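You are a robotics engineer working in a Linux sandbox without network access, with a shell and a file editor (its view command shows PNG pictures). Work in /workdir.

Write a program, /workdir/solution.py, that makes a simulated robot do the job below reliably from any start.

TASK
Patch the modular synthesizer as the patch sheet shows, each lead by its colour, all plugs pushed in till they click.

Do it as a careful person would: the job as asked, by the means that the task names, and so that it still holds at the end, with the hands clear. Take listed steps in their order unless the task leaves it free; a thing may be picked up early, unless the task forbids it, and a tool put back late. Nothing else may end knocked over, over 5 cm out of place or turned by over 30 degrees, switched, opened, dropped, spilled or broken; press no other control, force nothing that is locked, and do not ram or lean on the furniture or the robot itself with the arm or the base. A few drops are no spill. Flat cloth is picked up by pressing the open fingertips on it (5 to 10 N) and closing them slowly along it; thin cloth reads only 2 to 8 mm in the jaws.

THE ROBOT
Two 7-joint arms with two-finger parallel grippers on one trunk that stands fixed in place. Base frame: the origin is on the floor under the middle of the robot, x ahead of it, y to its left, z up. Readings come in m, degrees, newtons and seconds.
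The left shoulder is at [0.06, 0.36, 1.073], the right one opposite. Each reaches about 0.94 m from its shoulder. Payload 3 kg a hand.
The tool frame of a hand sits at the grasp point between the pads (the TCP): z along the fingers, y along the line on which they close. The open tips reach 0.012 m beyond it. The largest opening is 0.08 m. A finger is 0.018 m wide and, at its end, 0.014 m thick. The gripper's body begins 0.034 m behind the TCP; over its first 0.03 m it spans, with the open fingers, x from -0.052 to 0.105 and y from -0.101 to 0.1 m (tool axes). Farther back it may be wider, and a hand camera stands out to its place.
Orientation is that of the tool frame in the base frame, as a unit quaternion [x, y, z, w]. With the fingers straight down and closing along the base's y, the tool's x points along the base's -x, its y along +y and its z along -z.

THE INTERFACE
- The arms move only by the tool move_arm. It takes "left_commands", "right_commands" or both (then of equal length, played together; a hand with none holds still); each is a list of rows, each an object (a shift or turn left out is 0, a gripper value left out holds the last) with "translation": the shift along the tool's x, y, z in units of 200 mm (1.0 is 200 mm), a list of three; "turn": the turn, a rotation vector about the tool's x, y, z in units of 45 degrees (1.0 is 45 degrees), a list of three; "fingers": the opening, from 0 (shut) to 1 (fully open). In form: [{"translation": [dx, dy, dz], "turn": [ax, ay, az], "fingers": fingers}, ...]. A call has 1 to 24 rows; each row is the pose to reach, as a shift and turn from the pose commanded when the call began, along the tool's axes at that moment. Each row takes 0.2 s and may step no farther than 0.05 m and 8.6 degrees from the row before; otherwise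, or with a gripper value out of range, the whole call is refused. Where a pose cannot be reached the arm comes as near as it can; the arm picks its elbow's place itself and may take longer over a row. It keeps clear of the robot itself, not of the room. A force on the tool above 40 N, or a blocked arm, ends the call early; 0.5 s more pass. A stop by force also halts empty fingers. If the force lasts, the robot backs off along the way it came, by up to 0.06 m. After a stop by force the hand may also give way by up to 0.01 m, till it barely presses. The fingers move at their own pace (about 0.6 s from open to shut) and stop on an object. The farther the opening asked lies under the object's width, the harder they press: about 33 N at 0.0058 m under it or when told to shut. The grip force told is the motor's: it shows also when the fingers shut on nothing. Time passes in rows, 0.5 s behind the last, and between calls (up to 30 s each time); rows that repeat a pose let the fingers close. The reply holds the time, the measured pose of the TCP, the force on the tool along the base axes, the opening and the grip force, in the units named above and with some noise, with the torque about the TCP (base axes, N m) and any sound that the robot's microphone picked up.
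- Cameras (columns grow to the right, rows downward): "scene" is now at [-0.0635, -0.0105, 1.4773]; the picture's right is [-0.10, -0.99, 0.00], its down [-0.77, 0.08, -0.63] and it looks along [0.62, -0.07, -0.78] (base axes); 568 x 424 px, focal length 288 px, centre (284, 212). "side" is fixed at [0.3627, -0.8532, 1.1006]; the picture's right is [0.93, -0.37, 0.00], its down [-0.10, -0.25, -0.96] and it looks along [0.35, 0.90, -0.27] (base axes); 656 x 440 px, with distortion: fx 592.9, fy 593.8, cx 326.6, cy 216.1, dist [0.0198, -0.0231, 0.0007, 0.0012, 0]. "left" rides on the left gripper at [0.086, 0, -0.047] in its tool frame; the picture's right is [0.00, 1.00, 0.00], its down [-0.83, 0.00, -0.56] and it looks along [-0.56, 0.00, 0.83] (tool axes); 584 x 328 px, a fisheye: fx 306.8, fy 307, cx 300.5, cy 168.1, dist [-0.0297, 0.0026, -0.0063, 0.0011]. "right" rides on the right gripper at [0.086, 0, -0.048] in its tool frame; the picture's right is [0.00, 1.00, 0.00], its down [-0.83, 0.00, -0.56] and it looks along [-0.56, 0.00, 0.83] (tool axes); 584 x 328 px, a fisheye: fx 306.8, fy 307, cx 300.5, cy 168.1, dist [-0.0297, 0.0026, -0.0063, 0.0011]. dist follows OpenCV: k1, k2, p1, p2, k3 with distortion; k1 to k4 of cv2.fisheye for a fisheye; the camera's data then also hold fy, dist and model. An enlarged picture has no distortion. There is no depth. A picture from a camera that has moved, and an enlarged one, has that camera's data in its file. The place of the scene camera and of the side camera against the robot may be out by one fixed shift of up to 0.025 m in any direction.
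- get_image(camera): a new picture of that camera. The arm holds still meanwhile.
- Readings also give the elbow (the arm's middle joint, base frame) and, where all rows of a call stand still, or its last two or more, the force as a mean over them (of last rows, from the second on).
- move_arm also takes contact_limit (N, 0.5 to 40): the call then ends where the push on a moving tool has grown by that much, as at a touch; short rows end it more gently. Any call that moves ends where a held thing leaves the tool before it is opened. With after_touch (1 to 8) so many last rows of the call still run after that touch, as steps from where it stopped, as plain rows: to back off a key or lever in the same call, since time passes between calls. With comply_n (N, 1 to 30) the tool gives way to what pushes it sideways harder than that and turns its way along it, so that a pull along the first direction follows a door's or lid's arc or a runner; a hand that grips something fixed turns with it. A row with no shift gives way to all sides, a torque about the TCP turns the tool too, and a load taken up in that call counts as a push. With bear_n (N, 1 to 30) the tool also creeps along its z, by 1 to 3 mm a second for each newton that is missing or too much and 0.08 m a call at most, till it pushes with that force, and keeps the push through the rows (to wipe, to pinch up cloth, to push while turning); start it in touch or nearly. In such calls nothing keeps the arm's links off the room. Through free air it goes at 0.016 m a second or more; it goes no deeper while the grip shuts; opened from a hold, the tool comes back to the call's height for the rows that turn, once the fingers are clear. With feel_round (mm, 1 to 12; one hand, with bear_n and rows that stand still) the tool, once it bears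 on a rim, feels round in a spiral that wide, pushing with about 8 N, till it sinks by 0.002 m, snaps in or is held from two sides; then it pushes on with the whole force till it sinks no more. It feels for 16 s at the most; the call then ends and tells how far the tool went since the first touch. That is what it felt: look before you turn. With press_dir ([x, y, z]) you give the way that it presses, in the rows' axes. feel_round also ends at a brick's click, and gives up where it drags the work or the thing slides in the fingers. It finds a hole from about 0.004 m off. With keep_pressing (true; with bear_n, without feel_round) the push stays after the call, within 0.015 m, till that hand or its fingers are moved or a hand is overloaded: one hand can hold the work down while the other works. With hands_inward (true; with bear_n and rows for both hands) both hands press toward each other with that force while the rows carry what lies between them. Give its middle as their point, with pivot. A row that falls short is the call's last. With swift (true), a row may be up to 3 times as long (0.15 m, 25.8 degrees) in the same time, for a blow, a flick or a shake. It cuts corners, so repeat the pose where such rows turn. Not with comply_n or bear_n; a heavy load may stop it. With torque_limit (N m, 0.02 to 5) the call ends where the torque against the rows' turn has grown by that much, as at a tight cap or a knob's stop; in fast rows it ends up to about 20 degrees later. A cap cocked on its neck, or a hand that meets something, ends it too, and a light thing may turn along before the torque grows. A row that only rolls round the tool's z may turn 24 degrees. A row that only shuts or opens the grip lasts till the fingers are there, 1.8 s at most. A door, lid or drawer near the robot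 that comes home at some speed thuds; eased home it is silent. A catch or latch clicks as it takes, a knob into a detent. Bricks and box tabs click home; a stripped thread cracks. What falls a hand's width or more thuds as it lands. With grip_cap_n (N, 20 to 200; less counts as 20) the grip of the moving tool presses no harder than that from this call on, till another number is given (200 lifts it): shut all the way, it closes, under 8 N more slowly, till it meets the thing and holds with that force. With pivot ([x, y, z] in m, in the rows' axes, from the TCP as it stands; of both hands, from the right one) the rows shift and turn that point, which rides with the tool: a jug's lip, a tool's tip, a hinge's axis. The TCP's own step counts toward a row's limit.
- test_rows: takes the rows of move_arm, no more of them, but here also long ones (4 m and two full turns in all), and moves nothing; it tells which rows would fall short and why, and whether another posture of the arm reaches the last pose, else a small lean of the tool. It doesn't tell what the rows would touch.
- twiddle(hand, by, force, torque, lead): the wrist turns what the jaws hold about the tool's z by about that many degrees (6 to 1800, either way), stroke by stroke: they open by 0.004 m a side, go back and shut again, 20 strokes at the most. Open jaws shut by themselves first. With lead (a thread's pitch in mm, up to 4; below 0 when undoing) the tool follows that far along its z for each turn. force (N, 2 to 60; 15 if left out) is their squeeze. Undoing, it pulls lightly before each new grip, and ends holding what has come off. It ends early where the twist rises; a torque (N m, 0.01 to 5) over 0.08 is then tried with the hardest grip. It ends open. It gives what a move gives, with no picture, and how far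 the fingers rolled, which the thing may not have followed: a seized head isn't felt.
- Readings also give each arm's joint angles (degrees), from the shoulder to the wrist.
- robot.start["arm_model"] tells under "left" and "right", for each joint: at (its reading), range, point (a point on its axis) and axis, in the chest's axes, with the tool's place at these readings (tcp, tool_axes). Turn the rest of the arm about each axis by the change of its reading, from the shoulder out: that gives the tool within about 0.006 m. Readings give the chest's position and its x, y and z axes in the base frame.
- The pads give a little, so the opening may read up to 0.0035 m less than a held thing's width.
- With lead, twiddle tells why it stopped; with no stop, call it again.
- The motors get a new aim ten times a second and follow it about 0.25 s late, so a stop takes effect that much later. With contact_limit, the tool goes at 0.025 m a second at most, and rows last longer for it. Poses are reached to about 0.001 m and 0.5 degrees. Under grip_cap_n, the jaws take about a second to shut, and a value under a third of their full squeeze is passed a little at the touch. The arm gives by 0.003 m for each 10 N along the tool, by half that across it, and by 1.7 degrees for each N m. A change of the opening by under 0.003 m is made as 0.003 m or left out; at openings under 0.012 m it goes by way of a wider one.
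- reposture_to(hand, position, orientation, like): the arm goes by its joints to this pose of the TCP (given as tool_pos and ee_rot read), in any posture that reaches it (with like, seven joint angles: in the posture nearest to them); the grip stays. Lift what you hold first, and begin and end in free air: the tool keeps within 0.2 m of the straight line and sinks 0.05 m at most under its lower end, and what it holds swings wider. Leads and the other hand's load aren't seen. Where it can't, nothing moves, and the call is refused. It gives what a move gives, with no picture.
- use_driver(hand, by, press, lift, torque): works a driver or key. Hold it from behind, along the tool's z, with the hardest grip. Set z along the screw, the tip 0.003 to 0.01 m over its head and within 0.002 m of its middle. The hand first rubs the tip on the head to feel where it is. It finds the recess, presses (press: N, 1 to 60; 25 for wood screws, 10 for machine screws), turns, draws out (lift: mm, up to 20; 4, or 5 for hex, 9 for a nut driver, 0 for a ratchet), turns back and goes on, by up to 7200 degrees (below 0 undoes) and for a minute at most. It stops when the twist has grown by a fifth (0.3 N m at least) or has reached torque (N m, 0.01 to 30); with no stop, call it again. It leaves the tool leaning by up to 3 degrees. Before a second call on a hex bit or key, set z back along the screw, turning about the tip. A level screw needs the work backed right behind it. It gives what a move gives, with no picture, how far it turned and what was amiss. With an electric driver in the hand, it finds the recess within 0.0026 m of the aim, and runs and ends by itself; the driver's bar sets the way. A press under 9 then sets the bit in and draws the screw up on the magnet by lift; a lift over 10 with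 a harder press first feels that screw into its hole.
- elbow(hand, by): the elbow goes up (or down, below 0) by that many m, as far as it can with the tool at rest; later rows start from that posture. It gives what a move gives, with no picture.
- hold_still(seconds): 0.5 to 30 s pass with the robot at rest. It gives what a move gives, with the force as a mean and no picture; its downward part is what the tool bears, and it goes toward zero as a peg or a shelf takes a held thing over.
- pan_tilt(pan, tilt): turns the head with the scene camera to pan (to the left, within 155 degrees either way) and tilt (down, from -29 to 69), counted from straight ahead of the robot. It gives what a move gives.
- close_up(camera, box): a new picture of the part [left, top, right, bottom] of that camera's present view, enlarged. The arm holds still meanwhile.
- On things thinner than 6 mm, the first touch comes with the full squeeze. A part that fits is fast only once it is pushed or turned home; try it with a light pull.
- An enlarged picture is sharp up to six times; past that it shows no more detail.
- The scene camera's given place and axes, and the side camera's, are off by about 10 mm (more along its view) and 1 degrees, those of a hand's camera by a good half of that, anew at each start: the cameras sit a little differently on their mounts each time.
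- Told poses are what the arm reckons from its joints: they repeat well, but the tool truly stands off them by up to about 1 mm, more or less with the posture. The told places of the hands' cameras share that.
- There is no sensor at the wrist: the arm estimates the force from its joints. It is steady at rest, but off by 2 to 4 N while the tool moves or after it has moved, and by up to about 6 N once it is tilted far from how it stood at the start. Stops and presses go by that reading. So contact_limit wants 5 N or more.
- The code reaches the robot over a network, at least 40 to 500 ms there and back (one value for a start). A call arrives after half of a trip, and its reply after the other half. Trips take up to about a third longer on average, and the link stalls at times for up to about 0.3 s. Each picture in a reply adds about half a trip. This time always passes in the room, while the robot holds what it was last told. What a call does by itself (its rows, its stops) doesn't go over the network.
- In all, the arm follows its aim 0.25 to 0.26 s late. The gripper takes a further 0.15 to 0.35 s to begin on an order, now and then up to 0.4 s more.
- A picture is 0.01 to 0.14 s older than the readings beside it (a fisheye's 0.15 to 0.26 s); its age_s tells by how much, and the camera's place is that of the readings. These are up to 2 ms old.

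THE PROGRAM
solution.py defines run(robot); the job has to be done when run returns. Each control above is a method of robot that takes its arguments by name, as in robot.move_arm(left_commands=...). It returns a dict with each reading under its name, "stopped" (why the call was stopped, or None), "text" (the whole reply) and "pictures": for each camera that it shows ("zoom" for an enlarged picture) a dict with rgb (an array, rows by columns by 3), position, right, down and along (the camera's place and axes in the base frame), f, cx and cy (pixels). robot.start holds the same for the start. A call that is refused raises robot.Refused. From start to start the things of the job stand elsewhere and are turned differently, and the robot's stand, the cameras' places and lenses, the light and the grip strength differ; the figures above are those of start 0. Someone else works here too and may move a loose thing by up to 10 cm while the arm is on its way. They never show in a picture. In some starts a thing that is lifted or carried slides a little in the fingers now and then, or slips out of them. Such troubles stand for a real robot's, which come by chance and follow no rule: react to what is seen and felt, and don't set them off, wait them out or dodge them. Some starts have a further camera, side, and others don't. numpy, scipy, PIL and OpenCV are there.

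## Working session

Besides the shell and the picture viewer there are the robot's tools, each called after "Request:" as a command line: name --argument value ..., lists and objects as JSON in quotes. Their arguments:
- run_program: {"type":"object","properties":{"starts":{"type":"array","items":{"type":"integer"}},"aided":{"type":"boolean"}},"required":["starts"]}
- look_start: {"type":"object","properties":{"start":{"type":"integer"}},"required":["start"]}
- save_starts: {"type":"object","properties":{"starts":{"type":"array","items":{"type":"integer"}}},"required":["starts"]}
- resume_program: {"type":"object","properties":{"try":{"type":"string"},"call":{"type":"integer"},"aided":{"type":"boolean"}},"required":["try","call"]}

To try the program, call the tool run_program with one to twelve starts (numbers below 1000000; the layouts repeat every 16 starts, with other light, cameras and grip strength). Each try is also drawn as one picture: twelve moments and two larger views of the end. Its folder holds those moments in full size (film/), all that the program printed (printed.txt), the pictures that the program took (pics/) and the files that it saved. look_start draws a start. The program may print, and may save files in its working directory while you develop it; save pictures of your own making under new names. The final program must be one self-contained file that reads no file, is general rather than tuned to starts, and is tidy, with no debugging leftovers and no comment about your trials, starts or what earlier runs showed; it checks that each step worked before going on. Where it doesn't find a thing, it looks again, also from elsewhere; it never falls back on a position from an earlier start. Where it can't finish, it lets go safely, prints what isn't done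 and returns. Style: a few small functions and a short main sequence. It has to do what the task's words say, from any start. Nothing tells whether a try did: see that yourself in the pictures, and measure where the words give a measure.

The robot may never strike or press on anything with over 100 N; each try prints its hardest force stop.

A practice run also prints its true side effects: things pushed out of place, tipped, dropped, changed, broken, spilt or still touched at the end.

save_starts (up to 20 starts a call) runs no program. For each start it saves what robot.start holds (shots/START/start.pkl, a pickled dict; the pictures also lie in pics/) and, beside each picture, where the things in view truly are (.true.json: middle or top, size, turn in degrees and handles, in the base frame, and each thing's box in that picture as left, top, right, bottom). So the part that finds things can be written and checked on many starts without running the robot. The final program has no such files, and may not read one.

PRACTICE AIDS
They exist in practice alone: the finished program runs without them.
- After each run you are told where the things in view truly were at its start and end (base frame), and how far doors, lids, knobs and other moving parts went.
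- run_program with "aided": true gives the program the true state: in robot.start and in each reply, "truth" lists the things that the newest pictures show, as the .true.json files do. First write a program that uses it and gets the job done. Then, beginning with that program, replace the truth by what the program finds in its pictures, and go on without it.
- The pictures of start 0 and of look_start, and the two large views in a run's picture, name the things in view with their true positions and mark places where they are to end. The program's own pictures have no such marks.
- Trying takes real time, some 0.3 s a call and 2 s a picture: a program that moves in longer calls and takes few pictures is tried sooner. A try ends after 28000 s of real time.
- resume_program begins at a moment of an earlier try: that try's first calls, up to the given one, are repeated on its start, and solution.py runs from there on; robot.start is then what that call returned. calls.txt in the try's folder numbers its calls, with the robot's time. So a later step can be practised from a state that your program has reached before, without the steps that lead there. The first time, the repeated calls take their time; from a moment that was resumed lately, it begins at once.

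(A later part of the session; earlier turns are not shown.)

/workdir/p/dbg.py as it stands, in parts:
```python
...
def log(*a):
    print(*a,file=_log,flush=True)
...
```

Request:
run_program --starts '[1,2,4,6]'

```text
start 1: the program ran to its end; ended at 1503 s after 815 calls; force stops 0; side effects: none; picture: runs/015_start1/film.png
truly, at the start (base frame, m): yellow patch lead middle [0.651, 0.321, 0.743]; yellow plug middle [0.636, 0.226, 0.745], turned -63.0 degrees; yellow plug middle [0.595, 0.243, 0.745], turned -162.0 degrees; green patch lead middle [0.644, -0.185, 0.745]; green plug middle [0.572, -0.116, 0.745], turned 180.0 degrees; green plug middle [0.614, -0.103, 0.745], turned 161.0 degrees; red patch lead middle [0.888, 0.413, 0.743]; red plug middle [0.866, 0.32, 0.745], turned -167.0 degrees; red plug middle [0.827, 0.34, 0.745], turned -167.0 degrees; blue patch lead middle [0.588, 0.455, 0.743]; blue plug middle [0.609, 0.362, 0.745], turned -141.0 degrees; blue plug middle [0.565, 0.362, 0.745], turned -41.0 degrees; orange patch lead middle [0.582, -0.303, 0.743]; orange plug middle [0.61, -0.211, 0.745], turned 110.0 degrees; orange plug middle [0.648, -0.233, 0.745], turned -8.0 degrees; purple patch lead middle [0.651, 0.054, 0.743]
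truly, at the end (base frame, m): yellow patch lead middle [0.758, 0.151, 0.827]; yellow plug middle [0.776, 0.089, 0.804], turned -155.0 degrees; yellow plug middle [0.781, 0.173, 0.804], turned -7.0 degrees; green patch lead middle [0.787, 0.027, 0.845]; green plug middle [0.732, -0.035, 0.804], turned -4.0 degrees; green plug middle [0.74, 0.091, 0.803], turned 25.0 degrees; red patch lead middle [0.784, 0.13, 0.837]; red plug middle [0.773, 0.046, 0.804], turned -151.0 degrees; red plug middle [0.779, 0.137, 0.804], turned -2.0 degrees; blue patch lead middle [0.765, 0.142, 0.845]; blue plug middle [0.738, 0.048, 0.804], turned -94.0 degrees; blue plug middle [0.748, 0.223, 0.804], turned -114.0 degrees; orange patch lead middle [0.803, -0.044, 0.822]; orange plug middle [0.771, 0.01, 0.804], turned -158.0 degrees; orange plug middle [0.765, -0.086, 0.804], turned -6.0 degrees; purple patch lead middle [0.764, -0.083, 0.832]
seated 14

start 2: the program ran to its end; ended at 645 s after 502 calls; force stops 0; side effects: none; picture: runs/015_start2/film.png
truly, at the start (base frame, m): yellow patch lead middle [0.634, 0.444, 0.743]; yellow plug middle [0.674, 0.356, 0.745], turned -95.0 degrees; yellow plug middle [0.631, 0.348, 0.745], turned -129.0 degrees; green patch lead middle [0.749, -0.243, 0.743]; green plug middle [0.739, -0.148, 0.745], turned 33.0 degrees; green plug middle [0.783, -0.154, 0.745], turned 133.0 degrees; red patch lead middle [0.757, 0.528, 0.743]; red plug middle [0.799, 0.442, 0.745], turned -128.0 degrees; red plug middle [0.756, 0.433, 0.745], turned -128.0 degrees; blue patch lead middle [0.667, 0.532, 0.743]; blue plug middle [0.691, 0.439, 0.745], turned -139.0 degrees; blue plug middle [0.646, 0.439, 0.746], turned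 90.0 degrees; orange patch lead middle [0.678, -0.239, 0.743]; orange plug middle [0.632, -0.155, 0.745], turned 155.0 degrees; orange plug middle [0.674, -0.144, 0.745], turned 55.0 degrees; purple patch lead middle [0.629, 0.176, 0.743]
truly, at the end (base frame, m): yellow patch lead middle [0.765, 0.252, 0.831]; yellow plug middle [0.786, 0.191, 0.803], turned -152.0 degrees; yellow plug middle [0.789, 0.275, 0.804], turned -3.0 degrees; green patch lead middle [0.744, -0.243, 0.743]; green plug middle [0.739, -0.148, 0.745], turned 18.0 degrees; green plug middle [0.783, -0.154, 0.745], turned 137.0 degrees; red patch lead middle [0.788, 0.226, 0.837]; red plug middle [0.784, 0.149, 0.804], turned -154.0 degrees; red plug middle [0.788, 0.239, 0.804], turned -3.0 degrees; blue patch lead middle [0.603, 0.468, 0.743]; blue plug middle [0.693, 0.435, 0.745], turned 16.0 degrees; blue plug middle [0.665, 0.394, 0.745], turned 15.0 degrees; orange patch lead middle [0.818, 0.055, 0.822]; orange plug middle [0.782, 0.112, 0.803], turned -155.0 degrees; orange plug middle [0.778, 0.017, 0.804], turned -4.0 degrees; purple patch lead middle [0.629, 0.176, 0.743]
gave up purple VCA CV 8

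start 4: the program ran to its end; ended at 1222 s after 695 calls; force stops 0; side effects: none; picture: runs/015_start4/film.png
truly, at the start (base frame, m): yellow patch lead middle [0.714, 0.351, 0.743]; yellow plug middle [0.719, 0.255, 0.745], turned -51.0 degrees; yellow plug middle [0.675, 0.263, 0.745], turned -150.0 degrees; green patch lead middle [0.57, -0.333, 0.744]; green plug middle [0.6, -0.242, 0.745], turned 4.0 degrees; green plug middle [0.637, -0.266, 0.745], turned 3.0 degrees; red patch lead middle [0.823, 0.316, 0.743]; red plug middle [0.849, 0.224, 0.745], turned -137.0 degrees; red plug middle [0.805, 0.222, 0.745], turned -137.0 degrees; blue patch lead middle [0.566, 0.244, 0.743]; blue plug middle [0.584, 0.151, 0.745], turned -142.0 degrees; blue plug middle [0.54, 0.153, 0.745], turned -43.0 degrees; orange patch lead middle [0.596, -0.437, 0.743]; orange plug middle [0.584, -0.341, 0.745], turned 113.0 degrees; orange plug middle [0.628, -0.346, 0.745], turned 33.0 degrees; purple patch lead middle [0.638, -0.178, 0.743]
truly, at the end (base frame, m): yellow patch lead middle [0.825, 0.028, 0.822]; yellow plug middle [0.787, 0.064, 0.804], turned 5.0 degrees; yellow plug middle [0.785, -0.02, 0.804], turned 165.0 degrees; green patch lead middle [0.739, -0.105, 0.822]; green plug middle [0.746, -0.146, 0.804], turned -2.0 degrees; green plug middle [0.749, -0.019, 0.804], turned 170.0 degrees; red patch lead middle [0.776, 0.006, 0.819]; red plug middle [0.784, -0.063, 0.804], turned -162.0 degrees; red plug middle [0.787, 0.028, 0.803], turned -4.0 degrees; blue patch lead middle [0.743, 0.123, 0.802]; blue plug middle [0.753, 0.113, 0.803], turned 7.0 degrees; blue plug middle [0.619, 0.134, 0.748], turned 169.0 degrees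; orange patch lead middle [0.816, -0.136, 0.818]; orange plug middle [0.783, -0.099, 0.804], turned -163.0 degrees; orange plug middle [0.781, -0.195, 0.804], turned -1.0 degrees; purple patch lead middle [0.782, -0.19, 0.833]
gave up blue FILTER CV 13

start 6: the program ran to its end; ended at 986 s after 595 calls; force stops 0; side effects: none; picture: runs/015_start6/film.png
truly, at the start (base frame, m): yellow patch lead middle [0.686, 0.356, 0.743]; yellow plug middle [0.734, 0.273, 0.745], turned -23.0 degrees; yellow plug middle [0.692, 0.261, 0.745], turned -123.0 degrees; green patch lead middle [0.738, -0.486, 0.756]; green plug middle [0.686, -0.406, 0.746], turned 27.0 degrees; green plug middle [0.734, -0.394, 0.747], turned 5.0 degrees; red patch lead middle [0.901, 0.316, 0.743]; red plug middle [0.885, 0.222, 0.745], turned -163.0 degrees; red plug middle [0.844, 0.239, 0.745], turned -163.0 degrees; blue patch lead middle [0.597, 0.281, 0.743]; blue plug middle [0.651, 0.202, 0.745], turned -119.0 degrees; blue plug middle [0.609, 0.186, 0.745], turned -19.0 degrees; orange patch lead middle [0.621, -0.338, 0.743]; orange plug middle [0.591, -0.247, 0.745], turned 50.0 degrees; orange plug middle [0.635, -0.243, 0.745], turned 45.0 degrees; purple patch lead middle [0.59, -0.177, 0.743]
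truly, at the end (base frame, m): yellow patch lead middle [0.719, 0.037, 0.814]; yellow plug middle [0.7, -0.026, 0.804], turned 162.0 degrees; yellow plug middle [0.734, 0.052, 0.803], turned -24.0 degrees; green patch lead middle [0.737, -0.488, 0.756]; green plug middle [0.668, -0.419, 0.746], turned 39.0 degrees; green plug middle [0.734, -0.394, 0.747], turned 5.0 degrees; red patch lead middle [0.7, 0.003, 0.82]; red plug middle [0.683, -0.065, 0.804], turned -179.0 degrees; red plug middle [0.719, 0.019, 0.804], turned -24.0 degrees; blue patch lead middle [0.597, 0.281, 0.743]; blue plug middle [0.651, 0.202, 0.745], turned -119.0 degrees; blue plug middle [0.609, 0.187, 0.745], turned -121.0 degrees; orange patch lead middle [0.634, -0.17, 0.83]; orange plug middle [0.63, -0.186, 0.804], turned -23.0 degrees; orange plug middle [0.669, -0.098, 0.804], turned 125.0 degrees; purple patch lead middle [0.627, -0.188, 0.845]
gave up purple ENV OUT 9
```

```bash
cd /workdir && cat > tr.sh <<'EOF'
# troubles and oddities only
for r in "$@"; do echo "######## $r"; python3 - runs/$r/log.txt <<'PY'
import sys,re
L=open(sys.argv[1]).read().split('\n'); blocks=[]
for l in L:
    if l.startswith('====='): blocks.append([l])
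    elif blocks: blocks[-1].append(l)
for b in blocks:
    n=lambda k:sum(l.startswith(k) for l in b)
    tr=[l for l in b if l.startswith('TROUBLE')]; bad=[l for l in b if l.startswith('    BAD')]
    sc=[l.split()[1] for l in b if l.startswith('scene') and 'trouble' in l]
    gaps=[l.split()[1] for l in b if l.startswith('gap')]
    jk=[l for l in b if l.startswith('jack') and 'False' in l]
    gr=[l.split()[1] for l in b if l.startswith('grasp')]
    if tr or bad or n('poke')>2 or n('push')>1 or n('search')>1 or jk or n('note'):
        print(b[0][6:],'| search',n('search'),'grasp',*gr,'poke',n('poke'),'push',n('push'),'gap',*gaps,'bad',len(bad),'hidden'*len(jk),*[l for l in b if l.startswith('note')],*[t[8:].upper() for t in tr],*sc)
print(len(blocks),'attempts')
PY
done
EOF
sh tr.sh 015_start1 015_start2 015_start4 015_start6; grep -h calib runs/015*/log.txt | cut -c100-250
```

```text
######## 015_start1
pink MAIN IN 0 48.6 | search 1 grasp 0.5 1.5 poke 2 push 4 gap 4.5 4.0 3.9 -2.2 bad 0 hidden THE PLUG DID NOT CLICK 10
pink MAIN IN 1 174.9 | search 1 grasp 7.0 6.5 poke 3 push 1 gap -0.2 bad 0 
pink VCA OUT 0 257.1 | search 1 grasp 11.0 6.0 poke 2 push 2 gap 5.7 -0.5 bad 0 
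purple VCA CV 0 840.7 | search 1 grasp 1.5 1.5 poke 2 push 4 gap 4.4 1.9 1.9 -2.7 bad 0 hidden
purple ENV OUT 0 948.8 | search 1 grasp 0.5 0.0 poke 2 push 2 gap 5.8 -1.1 bad 0 
green KEYS GATE 0 1120.4 | search 1 grasp 0.5 0.0 poke 2 push 2 gap 4.0 -1.0 bad 0 
blue LFO TRIANGLE 0 1216.2 | search 1 grasp 0.5 3.1 poke 2 push 4 gap 4.0 3.2 2.0 2.1 bad 0  THE PLUG DID NOT CLICK 105
16 attempts
######## 015_start2
pink MAIN IN 0 37.1 | search 1 grasp 1.8 3.0 poke 4 push 1 gap -0.8 bad 0 
orange FILTER OUT 0 516.3 | search 1 grasp 0.5 0.0 poke 2 push 3 gap 2.3 2.5 -1.9 bad 0 
purple VCA CV 0 601.4 | search 1 grasp poke 0 push 0 gap bad 0  NO WAY TO TAKE THE PLUG 57
purple VCA CV 1 616.4 | search 1 grasp poke 0 push 0 gap bad 0  NO WAY TO TAKE THE PLUG 58
purple VCA CV 2 630.5 | search 1 grasp poke 0 push 0 gap bad 0  NO WAY TO TAKE THE PLUG 59
11 attempts
######## 015_start4
pink MAIN IN 0 47.8 | search 1 grasp 0.5 2.4 poke 2 push 2 gap 3.5 -1.1 bad 0 
pink VCA OUT 0 133.0 | search 1 grasp 3.2 0.0 poke 3 push 1 gap -0.4 bad 0 
yellow VCO PITCH 0 215.7 | search 1 grasp 0.5 1.4 poke 2 push 2 gap 4.8 -0.5 bad 0 hidden
yellow KEYS PITCH 0 299.7 | search 1 grasp 0.5 0.0 poke 2 push 2 gap 2.9 -1.5 bad 0 
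red VCO RAMP 0 390.8 | search 1 grasp 0.5 2.3 poke 2 push 2 gap 4.4 -0.4 bad 0 
red FILTER IN 0 476.6 | search 1 grasp 0.5 0.0 poke 4 push 1 gap -0.9 bad 0 
orange FILTER OUT 0 644.0 | search 1 grasp 2.0 0.2 poke 2 push 2 gap 3.2 -1.4 bad 0 
purple VCA CV 0 732.2 | search 1 grasp 0.5 2.1 poke 2 push 2 gap 4.3 -1.7 bad 0 
blue LFO TRIANGLE 0 1056.0 | search 1 grasp 0.5 0.9 poke 2 push 4 gap 6.0 3.2 1.7 -0.8 bad 0 
blue FILTER CV 0 1156.1 | search 1 grasp 0.5 poke 0 push 0 gap bad 3  THE WAY TO THE PLUG IS BLOCKED 96
blue FILTER CV 1 1180.7 | search 1 grasp 0.5 poke 0 push 0 gap bad 3  THE WAY TO THE PLUG IS BLOCKED 97
blue FILTER CV 2 1201.7 | search 1 grasp 0.5 poke 0 push 0 gap bad 3  THE WAY TO THE PLUG IS BLOCKED 98
16 attempts
######## 015_start6
pink MAIN IN 0 43.6 | search 1 grasp 2.4 2.4 poke 3 push 1 gap 0.2 bad 0 
yellow VCO PITCH 0 196.6 | search 1 grasp 0.8 2.3 poke 6 push 1 gap -1.5 bad 0 
red VCO RAMP 0 359.2 | search 1 grasp 2.0 5.2 poke 2 push 1 gap -1.5 bad 0 hidden
purple ENV OUT 0 732.0 | search 1 grasp 0.5 0.0 poke 2 push 4 gap 4.0 2.0 2.3 2.3 bad 0  THE PLUG DID NOT CLICK 71
purple ENV OUT 1 843.7 | search 1 grasp 7.2 7.3 poke 2 push 4 gap 4.3 3.1 2.5 1.7 bad 0  THE PLUG DID NOT CLICK 81
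purple ENV OUT 2 957.8 | search 1 grasp 20.1 poke 0 push 0 gap bad 0  THE PLUG IS NOT WHERE IT WAS SEEN 84
12 attempts
7 -0.0016] [0.7837 0.2205 0.7943] -93.35990783894184 [6, 9, 7, 8, 5, 9, 6, 7] [0.0867 0.197  0.3633]
6  0.0076] [0.7922 0.3237 0.795 ] -92.86575546797954 [6, 9, 6, 8, 5, 8, 6, 7] [0.098  1.0711 1.926 ]
7  0.0001] [0.7885 0.1127 0.7939] -91.36835646717921 [6, 9, 7, 10, 5, 9, 6, 8] [0.0471 0.128  0.3606]
7  0.0053] [0.7854 0.12   0.793 ] -93.30233649103575 [7, 11, 8, 8, 6, 10, 6, 8] [0.0725 0.2181 0.7312]
```

```bash
cd /workdir && cat > last.py <<'EOF'
import sys,glob,subprocess,cv2,numpy as np
# last snapshot of each run
ims=[]
for r in sys.argv[2:]:
  for d in sorted(glob.glob('runs/'+r),key=lambda s:int(s.split('start')[1])):
    f=sorted(glob.glob(d+'/d*_snap.jpg'))
    if not f: continue
    im=cv2.imread(f[-1]); c=1600//int(sys.argv[1]); im=cv2.resize(im,(c,int(c*0.565)),interpolation=cv2.INTER_AREA)
    cv2.putText(im,d[5:],(3,14),0,0.5,(0,255,0),1); ims.append(im)
n=int(sys.argv[1])
while len(ims)%n: ims.append(ims[0]*0)
cv2.imwrite('v/m.png',np.vstack([np.hstack(ims[i:i+n]) for i in range(0,len(ims),n)]))
EOF
python3 last.py 2 '015_*'
```

```text
(no output)
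```

View /workdir/v/m.png

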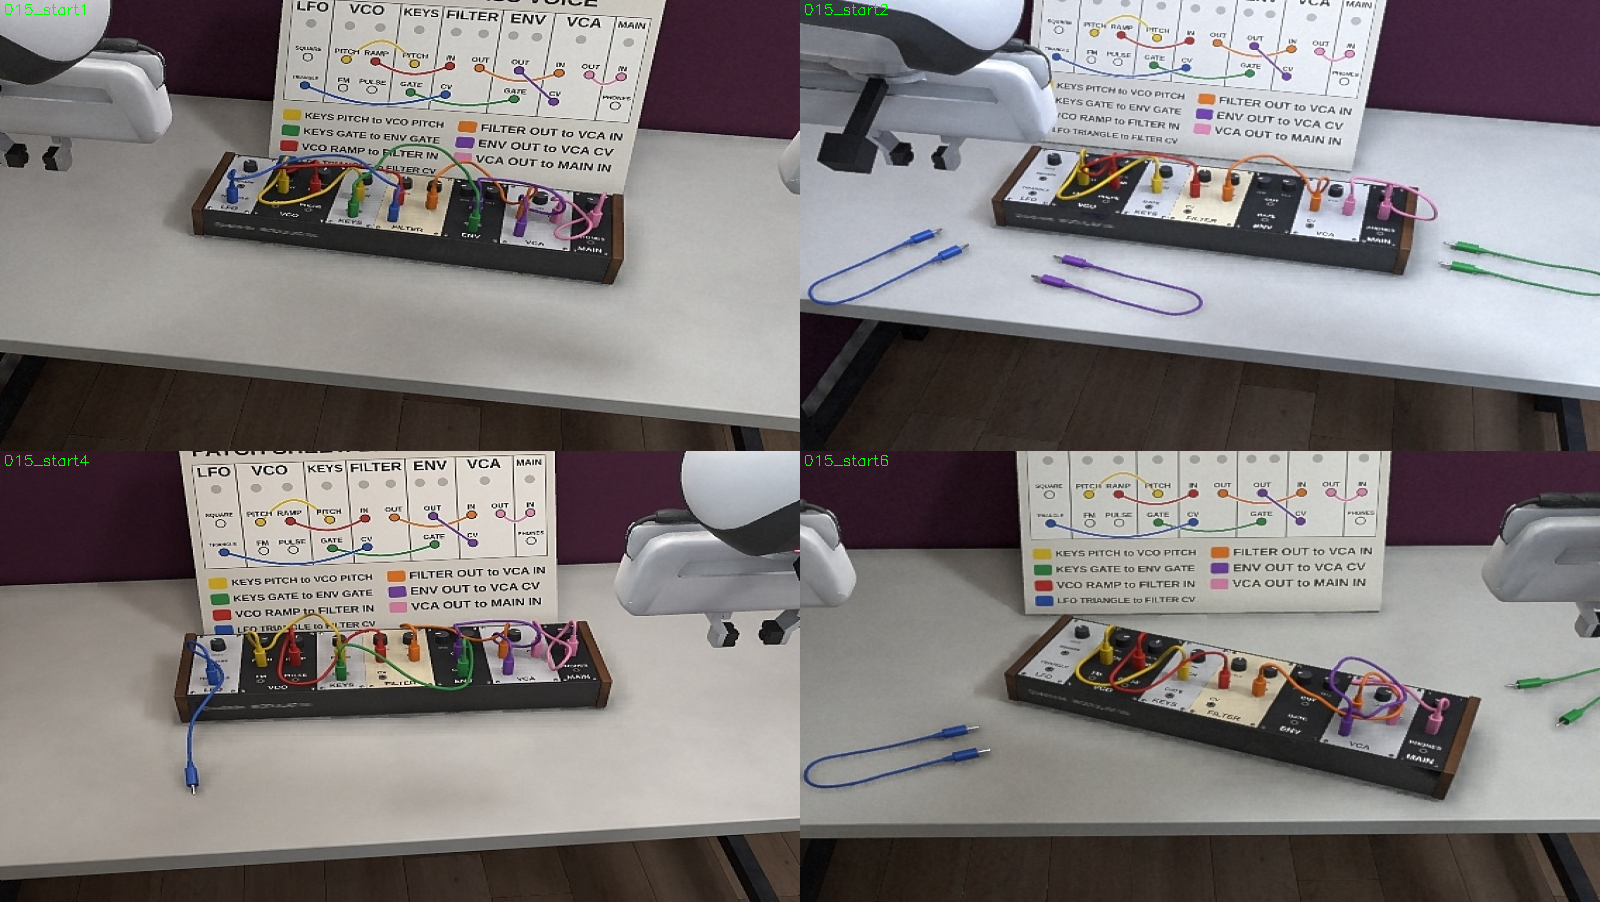

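```bash
cd /workdir && ls && wc -l p/*.py && cat p/a_base.py p/b_arm.py
```

```text
__pycache__
ba0.py
dev.py
dm.py
dv.py
e1.py
e2.py
e3.py
e4.py
e5.py
e6.py
e7.py
e8.py
ft.py
kin.py
last.py
lg.sh
lib0.py
lib1.py
mk.sh
mont.py
p
pics
runs
shots
side0.py
solution.py
start0
t1.py
t2.py
t3.py
t4.py
t5.py
t6.py
t7.py
t8.py
tr.sh
v
x.py
  153 p/a_base.py
   83 p/a_vis.py
  109 p/a_wplug.py
  128 p/b_arm.py
  462 p/c_job.py
   45 p/dbg.py
  980 total
"""Patches a modular synthesizer as its patch sheet shows.

Each plug is taken off the table, passed for a moment to the other hand so that
it can be gripped along the fingers, and then pushed into its jack.
Lengths are in metres and angles in degrees.
"""
from itertools import product

import cv2
import numpy as np
from scipy.optimize import least_squares
from scipy.spatial.transform import Rotation

# The synthesizer in its own frame: x to the right along the rows of jacks, y to
# the back, z up, origin on top of the first jack.
JACKS = {name: np.array([x, y, 0]) / 1000 for name, (x, y) in {
    'LFO SQUARE': (0, 0), 'LFO TRIANGLE': (0, -36), 'VCO PITCH': (48, 0),
    'VCO FM': (48, -36), 'VCO RAMP': (84, 0), 'VCO PULSE': (84, -36),
    'KEYS PITCH': (132, 0), 'KEYS GATE': (132, -36), 'FILTER IN': (175, 0),
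    'FILTER CV': (175, -36), 'FILTER OUT': (211, 0), 'ENV OUT': (259, 0),
    'ENV GATE': (259, -36), 'VCA IN': (307, 0), 'VCA CV': (307, -36),
    'VCA OUT': (343, 0), 'MAIN IN': (381, 0), 'MAIN PHONES': (381, -36)}.items()}
MODULE_EDGES = np.array([-25, 25, 107, 157, 229, 289, 361, 401]) / 1000
MODULE_IS_LIGHT = np.array([0, 1, 0, 1, 1, 0, 1, 0, 0])
CASE = np.array([[-0.038, -0.062, -0.054], [0.414, 0.072, 0.002]])
BENCH_HEIGHT = 0.74

# The sheet in its own frame: origin at its lower left corner, x to the right, y up its face.
SHEET_SIZE = np.array([0.40, 0.305])
DIAGRAM = {name: np.array([0.033, 0.188]) + place[:2] * [0.9, 1.125] for name, place in JACKS.items()}

# Hue, its tolerance, saturation and least brightness of the leads.
COLOURS = {'yellow': (47, 11, 0.75, 0.2), 'green': (134, 30, 0.55, 0.1), 'red': (1, 11, 0.7, 0.12),
           'blue': (223, 22, 0.67, 0.1), 'orange': (24, 11, 0.75, 0.25), 'purple': (269, 22, 0.53, 0.1),
           'pink': (330, 19, 0.35, 0.33)}

# A plug in its own frame: x along the pin, origin on the shoulder that seats on the jack.
PIN, BARREL, RELIEF, PLUG_RADIUS = 0.014, 0.024, 0.010, 0.0055

# The hand camera in the tool frame.
LENS = np.array([0.086, 0, -0.047])
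GAZE = np.array([-0.56, 0, 0.83])
UP = np.array([0, 0, 1.0])


class Trouble(Exception):
    """A step did not work; the plug has to be found again."""


# ---------------------------------------------------------------- geometry

def unit(vector):
    return np.asarray(vector, float) / np.linalg.norm(vector)


def frame(angles):
    """Tool axes for (yaw, tilt, roll); all zero is fingers down, camera toward the robot."""
    yaw, tilt, roll = angles
    return Rotation.from_euler('ZYX', [yaw, 180 - tilt, roll], degrees=True).as_matrix()


class Pose:
    """A rigid frame; calling it takes its own points to the outer frame."""

    def __init__(self, origin, axes):
        self.origin, self.axes = np.asarray(origin, float), np.asarray(axes, float)

    @classmethod
    def level(cls, origin, heading):
        return cls(origin, Rotation.from_euler('z', heading, degrees=True).as_matrix())

    def __call__(self, points):
        return np.asarray(points) @ self.axes.T + self.origin

    def local(self, points):
        return (np.asarray(points) - self.origin) @ self.axes

    def nudged(self, shift, turn=(0, 0, 0)):
        """This frame shifted and turned (rotation vector, radians) along its own axes."""
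        return Pose(self(shift), self.axes @ Rotation.from_rotvec(turn).as_matrix())

    @property
    def heading(self):
        return np.degrees(np.arctan2(self.axes[1, 0], self.axes[0, 0]))


class View:
    """A picture (colours from 0 to 1) with the pose and the lens of its camera."""

    def __init__(self, rgb, pose, data):
        self.rgb, self.pose, self.data = rgb, pose, data

    @classmethod
    def of(cls, picture, gains=1):
        axes = np.stack([picture['right'], picture['down'], picture['along']], 1)
        return cls(np.float32(picture['rgb'] * (gains / 255)), Pose(picture['position'], axes), picture)

    def mounted(self, error):
        """The same view with the camera's told pose corrected by a shift and a turn."""
        return View(self.rgb, self.pose.nudged(error[:3], error[3:]), self.data)

    def project(self, points):
        """Pixel indices (column, row) of points in the base frame."""
        data, local = self.data, self.pose.local(points)
        if data.get('model') == 'fisheye':
            radius = np.hypot(local[..., 0], local[..., 1]) + 1e-12
            angle = np.arctan2(radius, local[..., 2])
            scale = angle * np.polyval([*data['dist'][::-1], 1], angle ** 2) / radius
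        else:
            scale = 1 / np.maximum(local[..., 2], 1e-6)
        focal = [data['f'], data.get('fy', data['f'])]
        return local[..., :2] * scale[..., None] * focal + [data['cx'] - 0.5, data['cy'] - 0.5]

    def sees(self, point, margin=0):
        pixel = self.project(point)
        return bool(np.all(pixel >= margin) and np.all(pixel < np.array(self.rgb.shape[1::-1]) - margin))

    def flatten(self, plane, low, high, step, image=None):
        """The picture as it lies on the xy plane of a pose: rows along y, columns along x."""
        xs, ys = (np.arange(a, b + step / 2, step) for a, b in zip(low, high))
        grid = np.stack(np.meshgrid(xs, ys, [0.0]), -1)[:, :, 0]
        return sample(self.rgb if image is None else image, self.project(plane(grid)))


def sample(image, pixels):
    return cv2.remap(image, pixels.astype(np.float32), None, cv2.INTER_LINEAR)


def grey(rgb):
    return cv2.cvtColor(rgb, cv2.COLOR_RGB2GRAY)


def best_match(image, template, method=cv2.TM_CCOEFF_NORMED):
    """Score and sub-pixel (column, row) of the template's best place."""
    scores = cv2.matchTemplate(image, template.astype(np.float32), method)
    _, score, _, (column, row) = cv2.minMaxLoc(scores[1:-1, 1:-1])
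    near = scores[row:row + 3, column:column + 3]
    offset = [(a - c) / min(2 * (a - 2 * b + c), -1e-6) for a, b, c in (near[1], near[:, 1])]
    return score, np.array([column + 1, row + 1]) + np.clip(offset, -1, 1)


def find_panel(view):
    """Score and rough pose of the synthesizer, by its light and dark modules."""
    step, low, high = 0.003, np.array([-0.5, -0.3]), np.array([0.5, 0.3])
    corner = CASE[0, :2] - [0, 0.02]
    xs, ys = np.arange(corner[0], CASE[1, 0], step), np.arange(corner[1], 0.03, step)
    template = np.outer(ys > -0.057, MODULE_IS_LIGHT[np.searchsorted(MODULE_EDGES, xs)])
    found = []
    for heading in range(-130, -49, 2):
        plane = Pose.level([0.75, 0, BENCH_HEIGHT - CASE[0, 2]], heading)
        score, place = best_match(grey(view.flatten(plane, low, high, step)), template)
        found.append((score, plane.nudged([*(low + place * step - corner), 0])))
    return max(found, key=lambda item: item[0])


# ---------------------------------------------------------------- the arms

HOME_JOINTS = [5, -15, 0, 135, 0, 60, 5]
SIDEWAYS_JOINTS = [10, 35, 0, 108, 100, 80, -145]


class Arm:
    """One arm with its camera. `position` and `angles` are the pose last commanded."""

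    def __init__(self, robot, name, readings):
        self.robot, self.name, self.reply = robot, name, readings
        self.side = 1 if name == 'left' else -1
        self.mount, self.gains, self.angles = np.zeros(6), 1, np.zeros(3)
        self.misses = []
        self.adopt_measured()
        self.first_view = View.of(robot.start['pictures'][name])
        camera = self.first_view.pose
        self.camera = Pose(self.tool.local(camera.origin), self.tool.axes.T @ camera.axes)

    @property
    def tool(self):
        return Pose(self.reply[self.name + '_tool_pos'],
                    Rotation.from_quat(self.reply[self.name + '_ee_rot']).as_matrix())

    @property
    def width(self):
        return self.reply[self.name + '_width']

    @property
    def force(self):
        return np.array(self.reply[self.name + '_contact_force'])

    def adopt_measured(self):
        turn = Rotation.from_matrix(self.tool.axes @ frame([0, 0, 0]))
        angles = turn.as_euler('ZYX', degrees=True) * [1, -1, -1]
        if abs(self.angles[1]) > 85:
            angles = self.angles.copy()
        angles[0] += 360 * np.round((self.angles[0] - angles[0]) / 360)
        self.position, self.angles = self.tool.origin, angles

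    def path(self, stops, step, pivot):
        """Poses, one per row, through the stops; `pivot` (tool frame) goes straight."""
        position, angles, poses = self.position, self.angles, []
        for goal, goal_angles in stops:
            goal_angles = angles if goal_angles is None else np.array(goal_angles, float)
            start, end = position + frame(angles) @ pivot, goal + frame(goal_angles) @ pivot
            count = max(1, np.linalg.norm(goal - position) / step, np.linalg.norm(goal_angles - angles) / 7.5)
            for part in np.linspace(0, 1, int(np.ceil(count)) + 1)[1:]:
                between = angles + (goal_angles - angles) * part
                poses.append((start + (end - start) * part - frame(between) @ pivot, between))
            position, angles = np.array(goal, float), goal_angles
        return poses

    def rows(self, poses, **extra):
        axes = frame(self.angles)
        return [{'translation': (axes.T @ (position - self.position) / 0.2).tolist(),
                 'turn': (Rotation.from_matrix(axes.T @ frame(angles)).as_rotvec(degrees=True) / 45).tolist(),
                 **extra} for position, angles in poses]

    def follow(self, stops, step=0.04, pause=0, opening=None, pivot=np.zeros(3), pressing=False, **options):
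        """Moves through (position, angles) stops; False if the arm was stopped or fell short."""
        poses = self.path(stops, step, pivot)
        poses += poses[-1:] * pause
        extra = {} if opening is None else {'fingers': opening / 0.08}
        for first in range(0, len(poses), 24):
            batch = poses[first:first + 24]
            self.reply.update(self.robot.move_arm(**{self.name + '_commands': self.rows(batch, **extra)}, **options))
            self.position, self.angles = batch[-1]
            lag = np.linalg.norm(self.tool.origin - self.position)
            twist = np.degrees(Rotation.from_matrix(self.tool.axes.T @ frame(self.angles)).magnitude())
            failed = self.reply['stopped'] or lag > (0.03 if pressing else 0.01) or twist > 5
            if failed:
                self.adopt_measured()
                return False
            if not pressing:
                self.position = self.position + (0.6 if lag < 0.002 else 1) * (self.tool.origin - self.position)
        return True

    def move(self, position, angles=None, **options):
        return self.follow([(np.asarray(position, float), angles)], **options)

    def grip(self, opening):
        self.move(self.position, opening=opening, pressing=True)
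        return self.width

    def look(self):
        picture = self.robot.get_image(camera=self.name)['pictures'][self.name]
        return View.of(picture, self.gains).mounted(self.mount)

    def zoom(self, point, half):
        """An enlarged picture, `half` pixels of the whole view to each side of a point."""
        camera = Pose(self.tool(self.camera.origin), self.tool.axes @ self.camera.axes)
        whole = View(self.first_view.rgb, camera, self.first_view.data).mounted(self.mount)
        middle = np.clip(whole.project(point), half, np.array(whole.rgb.shape[1::-1]) - half).astype(int)
        reply = self.robot.close_up(camera=self.name, box=np.r_[middle - half, middle + half].tolist())
        return View.of(reply['pictures']['zoom'], self.gains).mounted(self.mount)

    def aim(self, point, angles, distance):
        """Puts the point in the middle of the camera's view."""
        return self.move(point - frame(angles) @ (LENS + distance * GAZE), angles, pause=2)

    def reaches(self, stops):
        """Whether the arm can go through the stops from where it is."""
        poses = self.path(stops, 0.2, np.zeros(3))
        picked = poses[:-1][::max(1, len(poses) // 8)] + poses[-1:]
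        return 'every row is in reach' in self.robot.test_rows(**{self.name + '_commands': self.rows(picked)})['text']

    def reposture(self, position, angles, joints):
        """Goes by the joints, so that the elbow stays in; only for an empty hand in free air."""
        self.reply.update(self.robot.reposture_to(hand=self.name, position=np.asarray(position).tolist(), like=joints,
                                                  orientation=Rotation.from_matrix(frame(angles)).as_quat().tolist()))
        self.position, self.angles = np.array(position, float), np.array(angles, float)
        if self.reply['stopped'] or np.linalg.norm(self.tool.origin - position) > 0.003:
            self.adopt_measured()

    def park(self):
        """Goes up and out of the other arm's way."""
        home = np.array([0.48, 0.3 * self.side, 1.06])
        if np.linalg.norm(self.position - home) < 0.01:
            return
        if self.position[2] < 0.98:
            self.move([*self.position[:2], 1.0])
        if abs(self.angles[1]) > 50:
            self.reposture(home, [0, 0, 0], HOME_JOINTS)
        else:
            self.move(home, [0, 0, 0], step=0.048)
```

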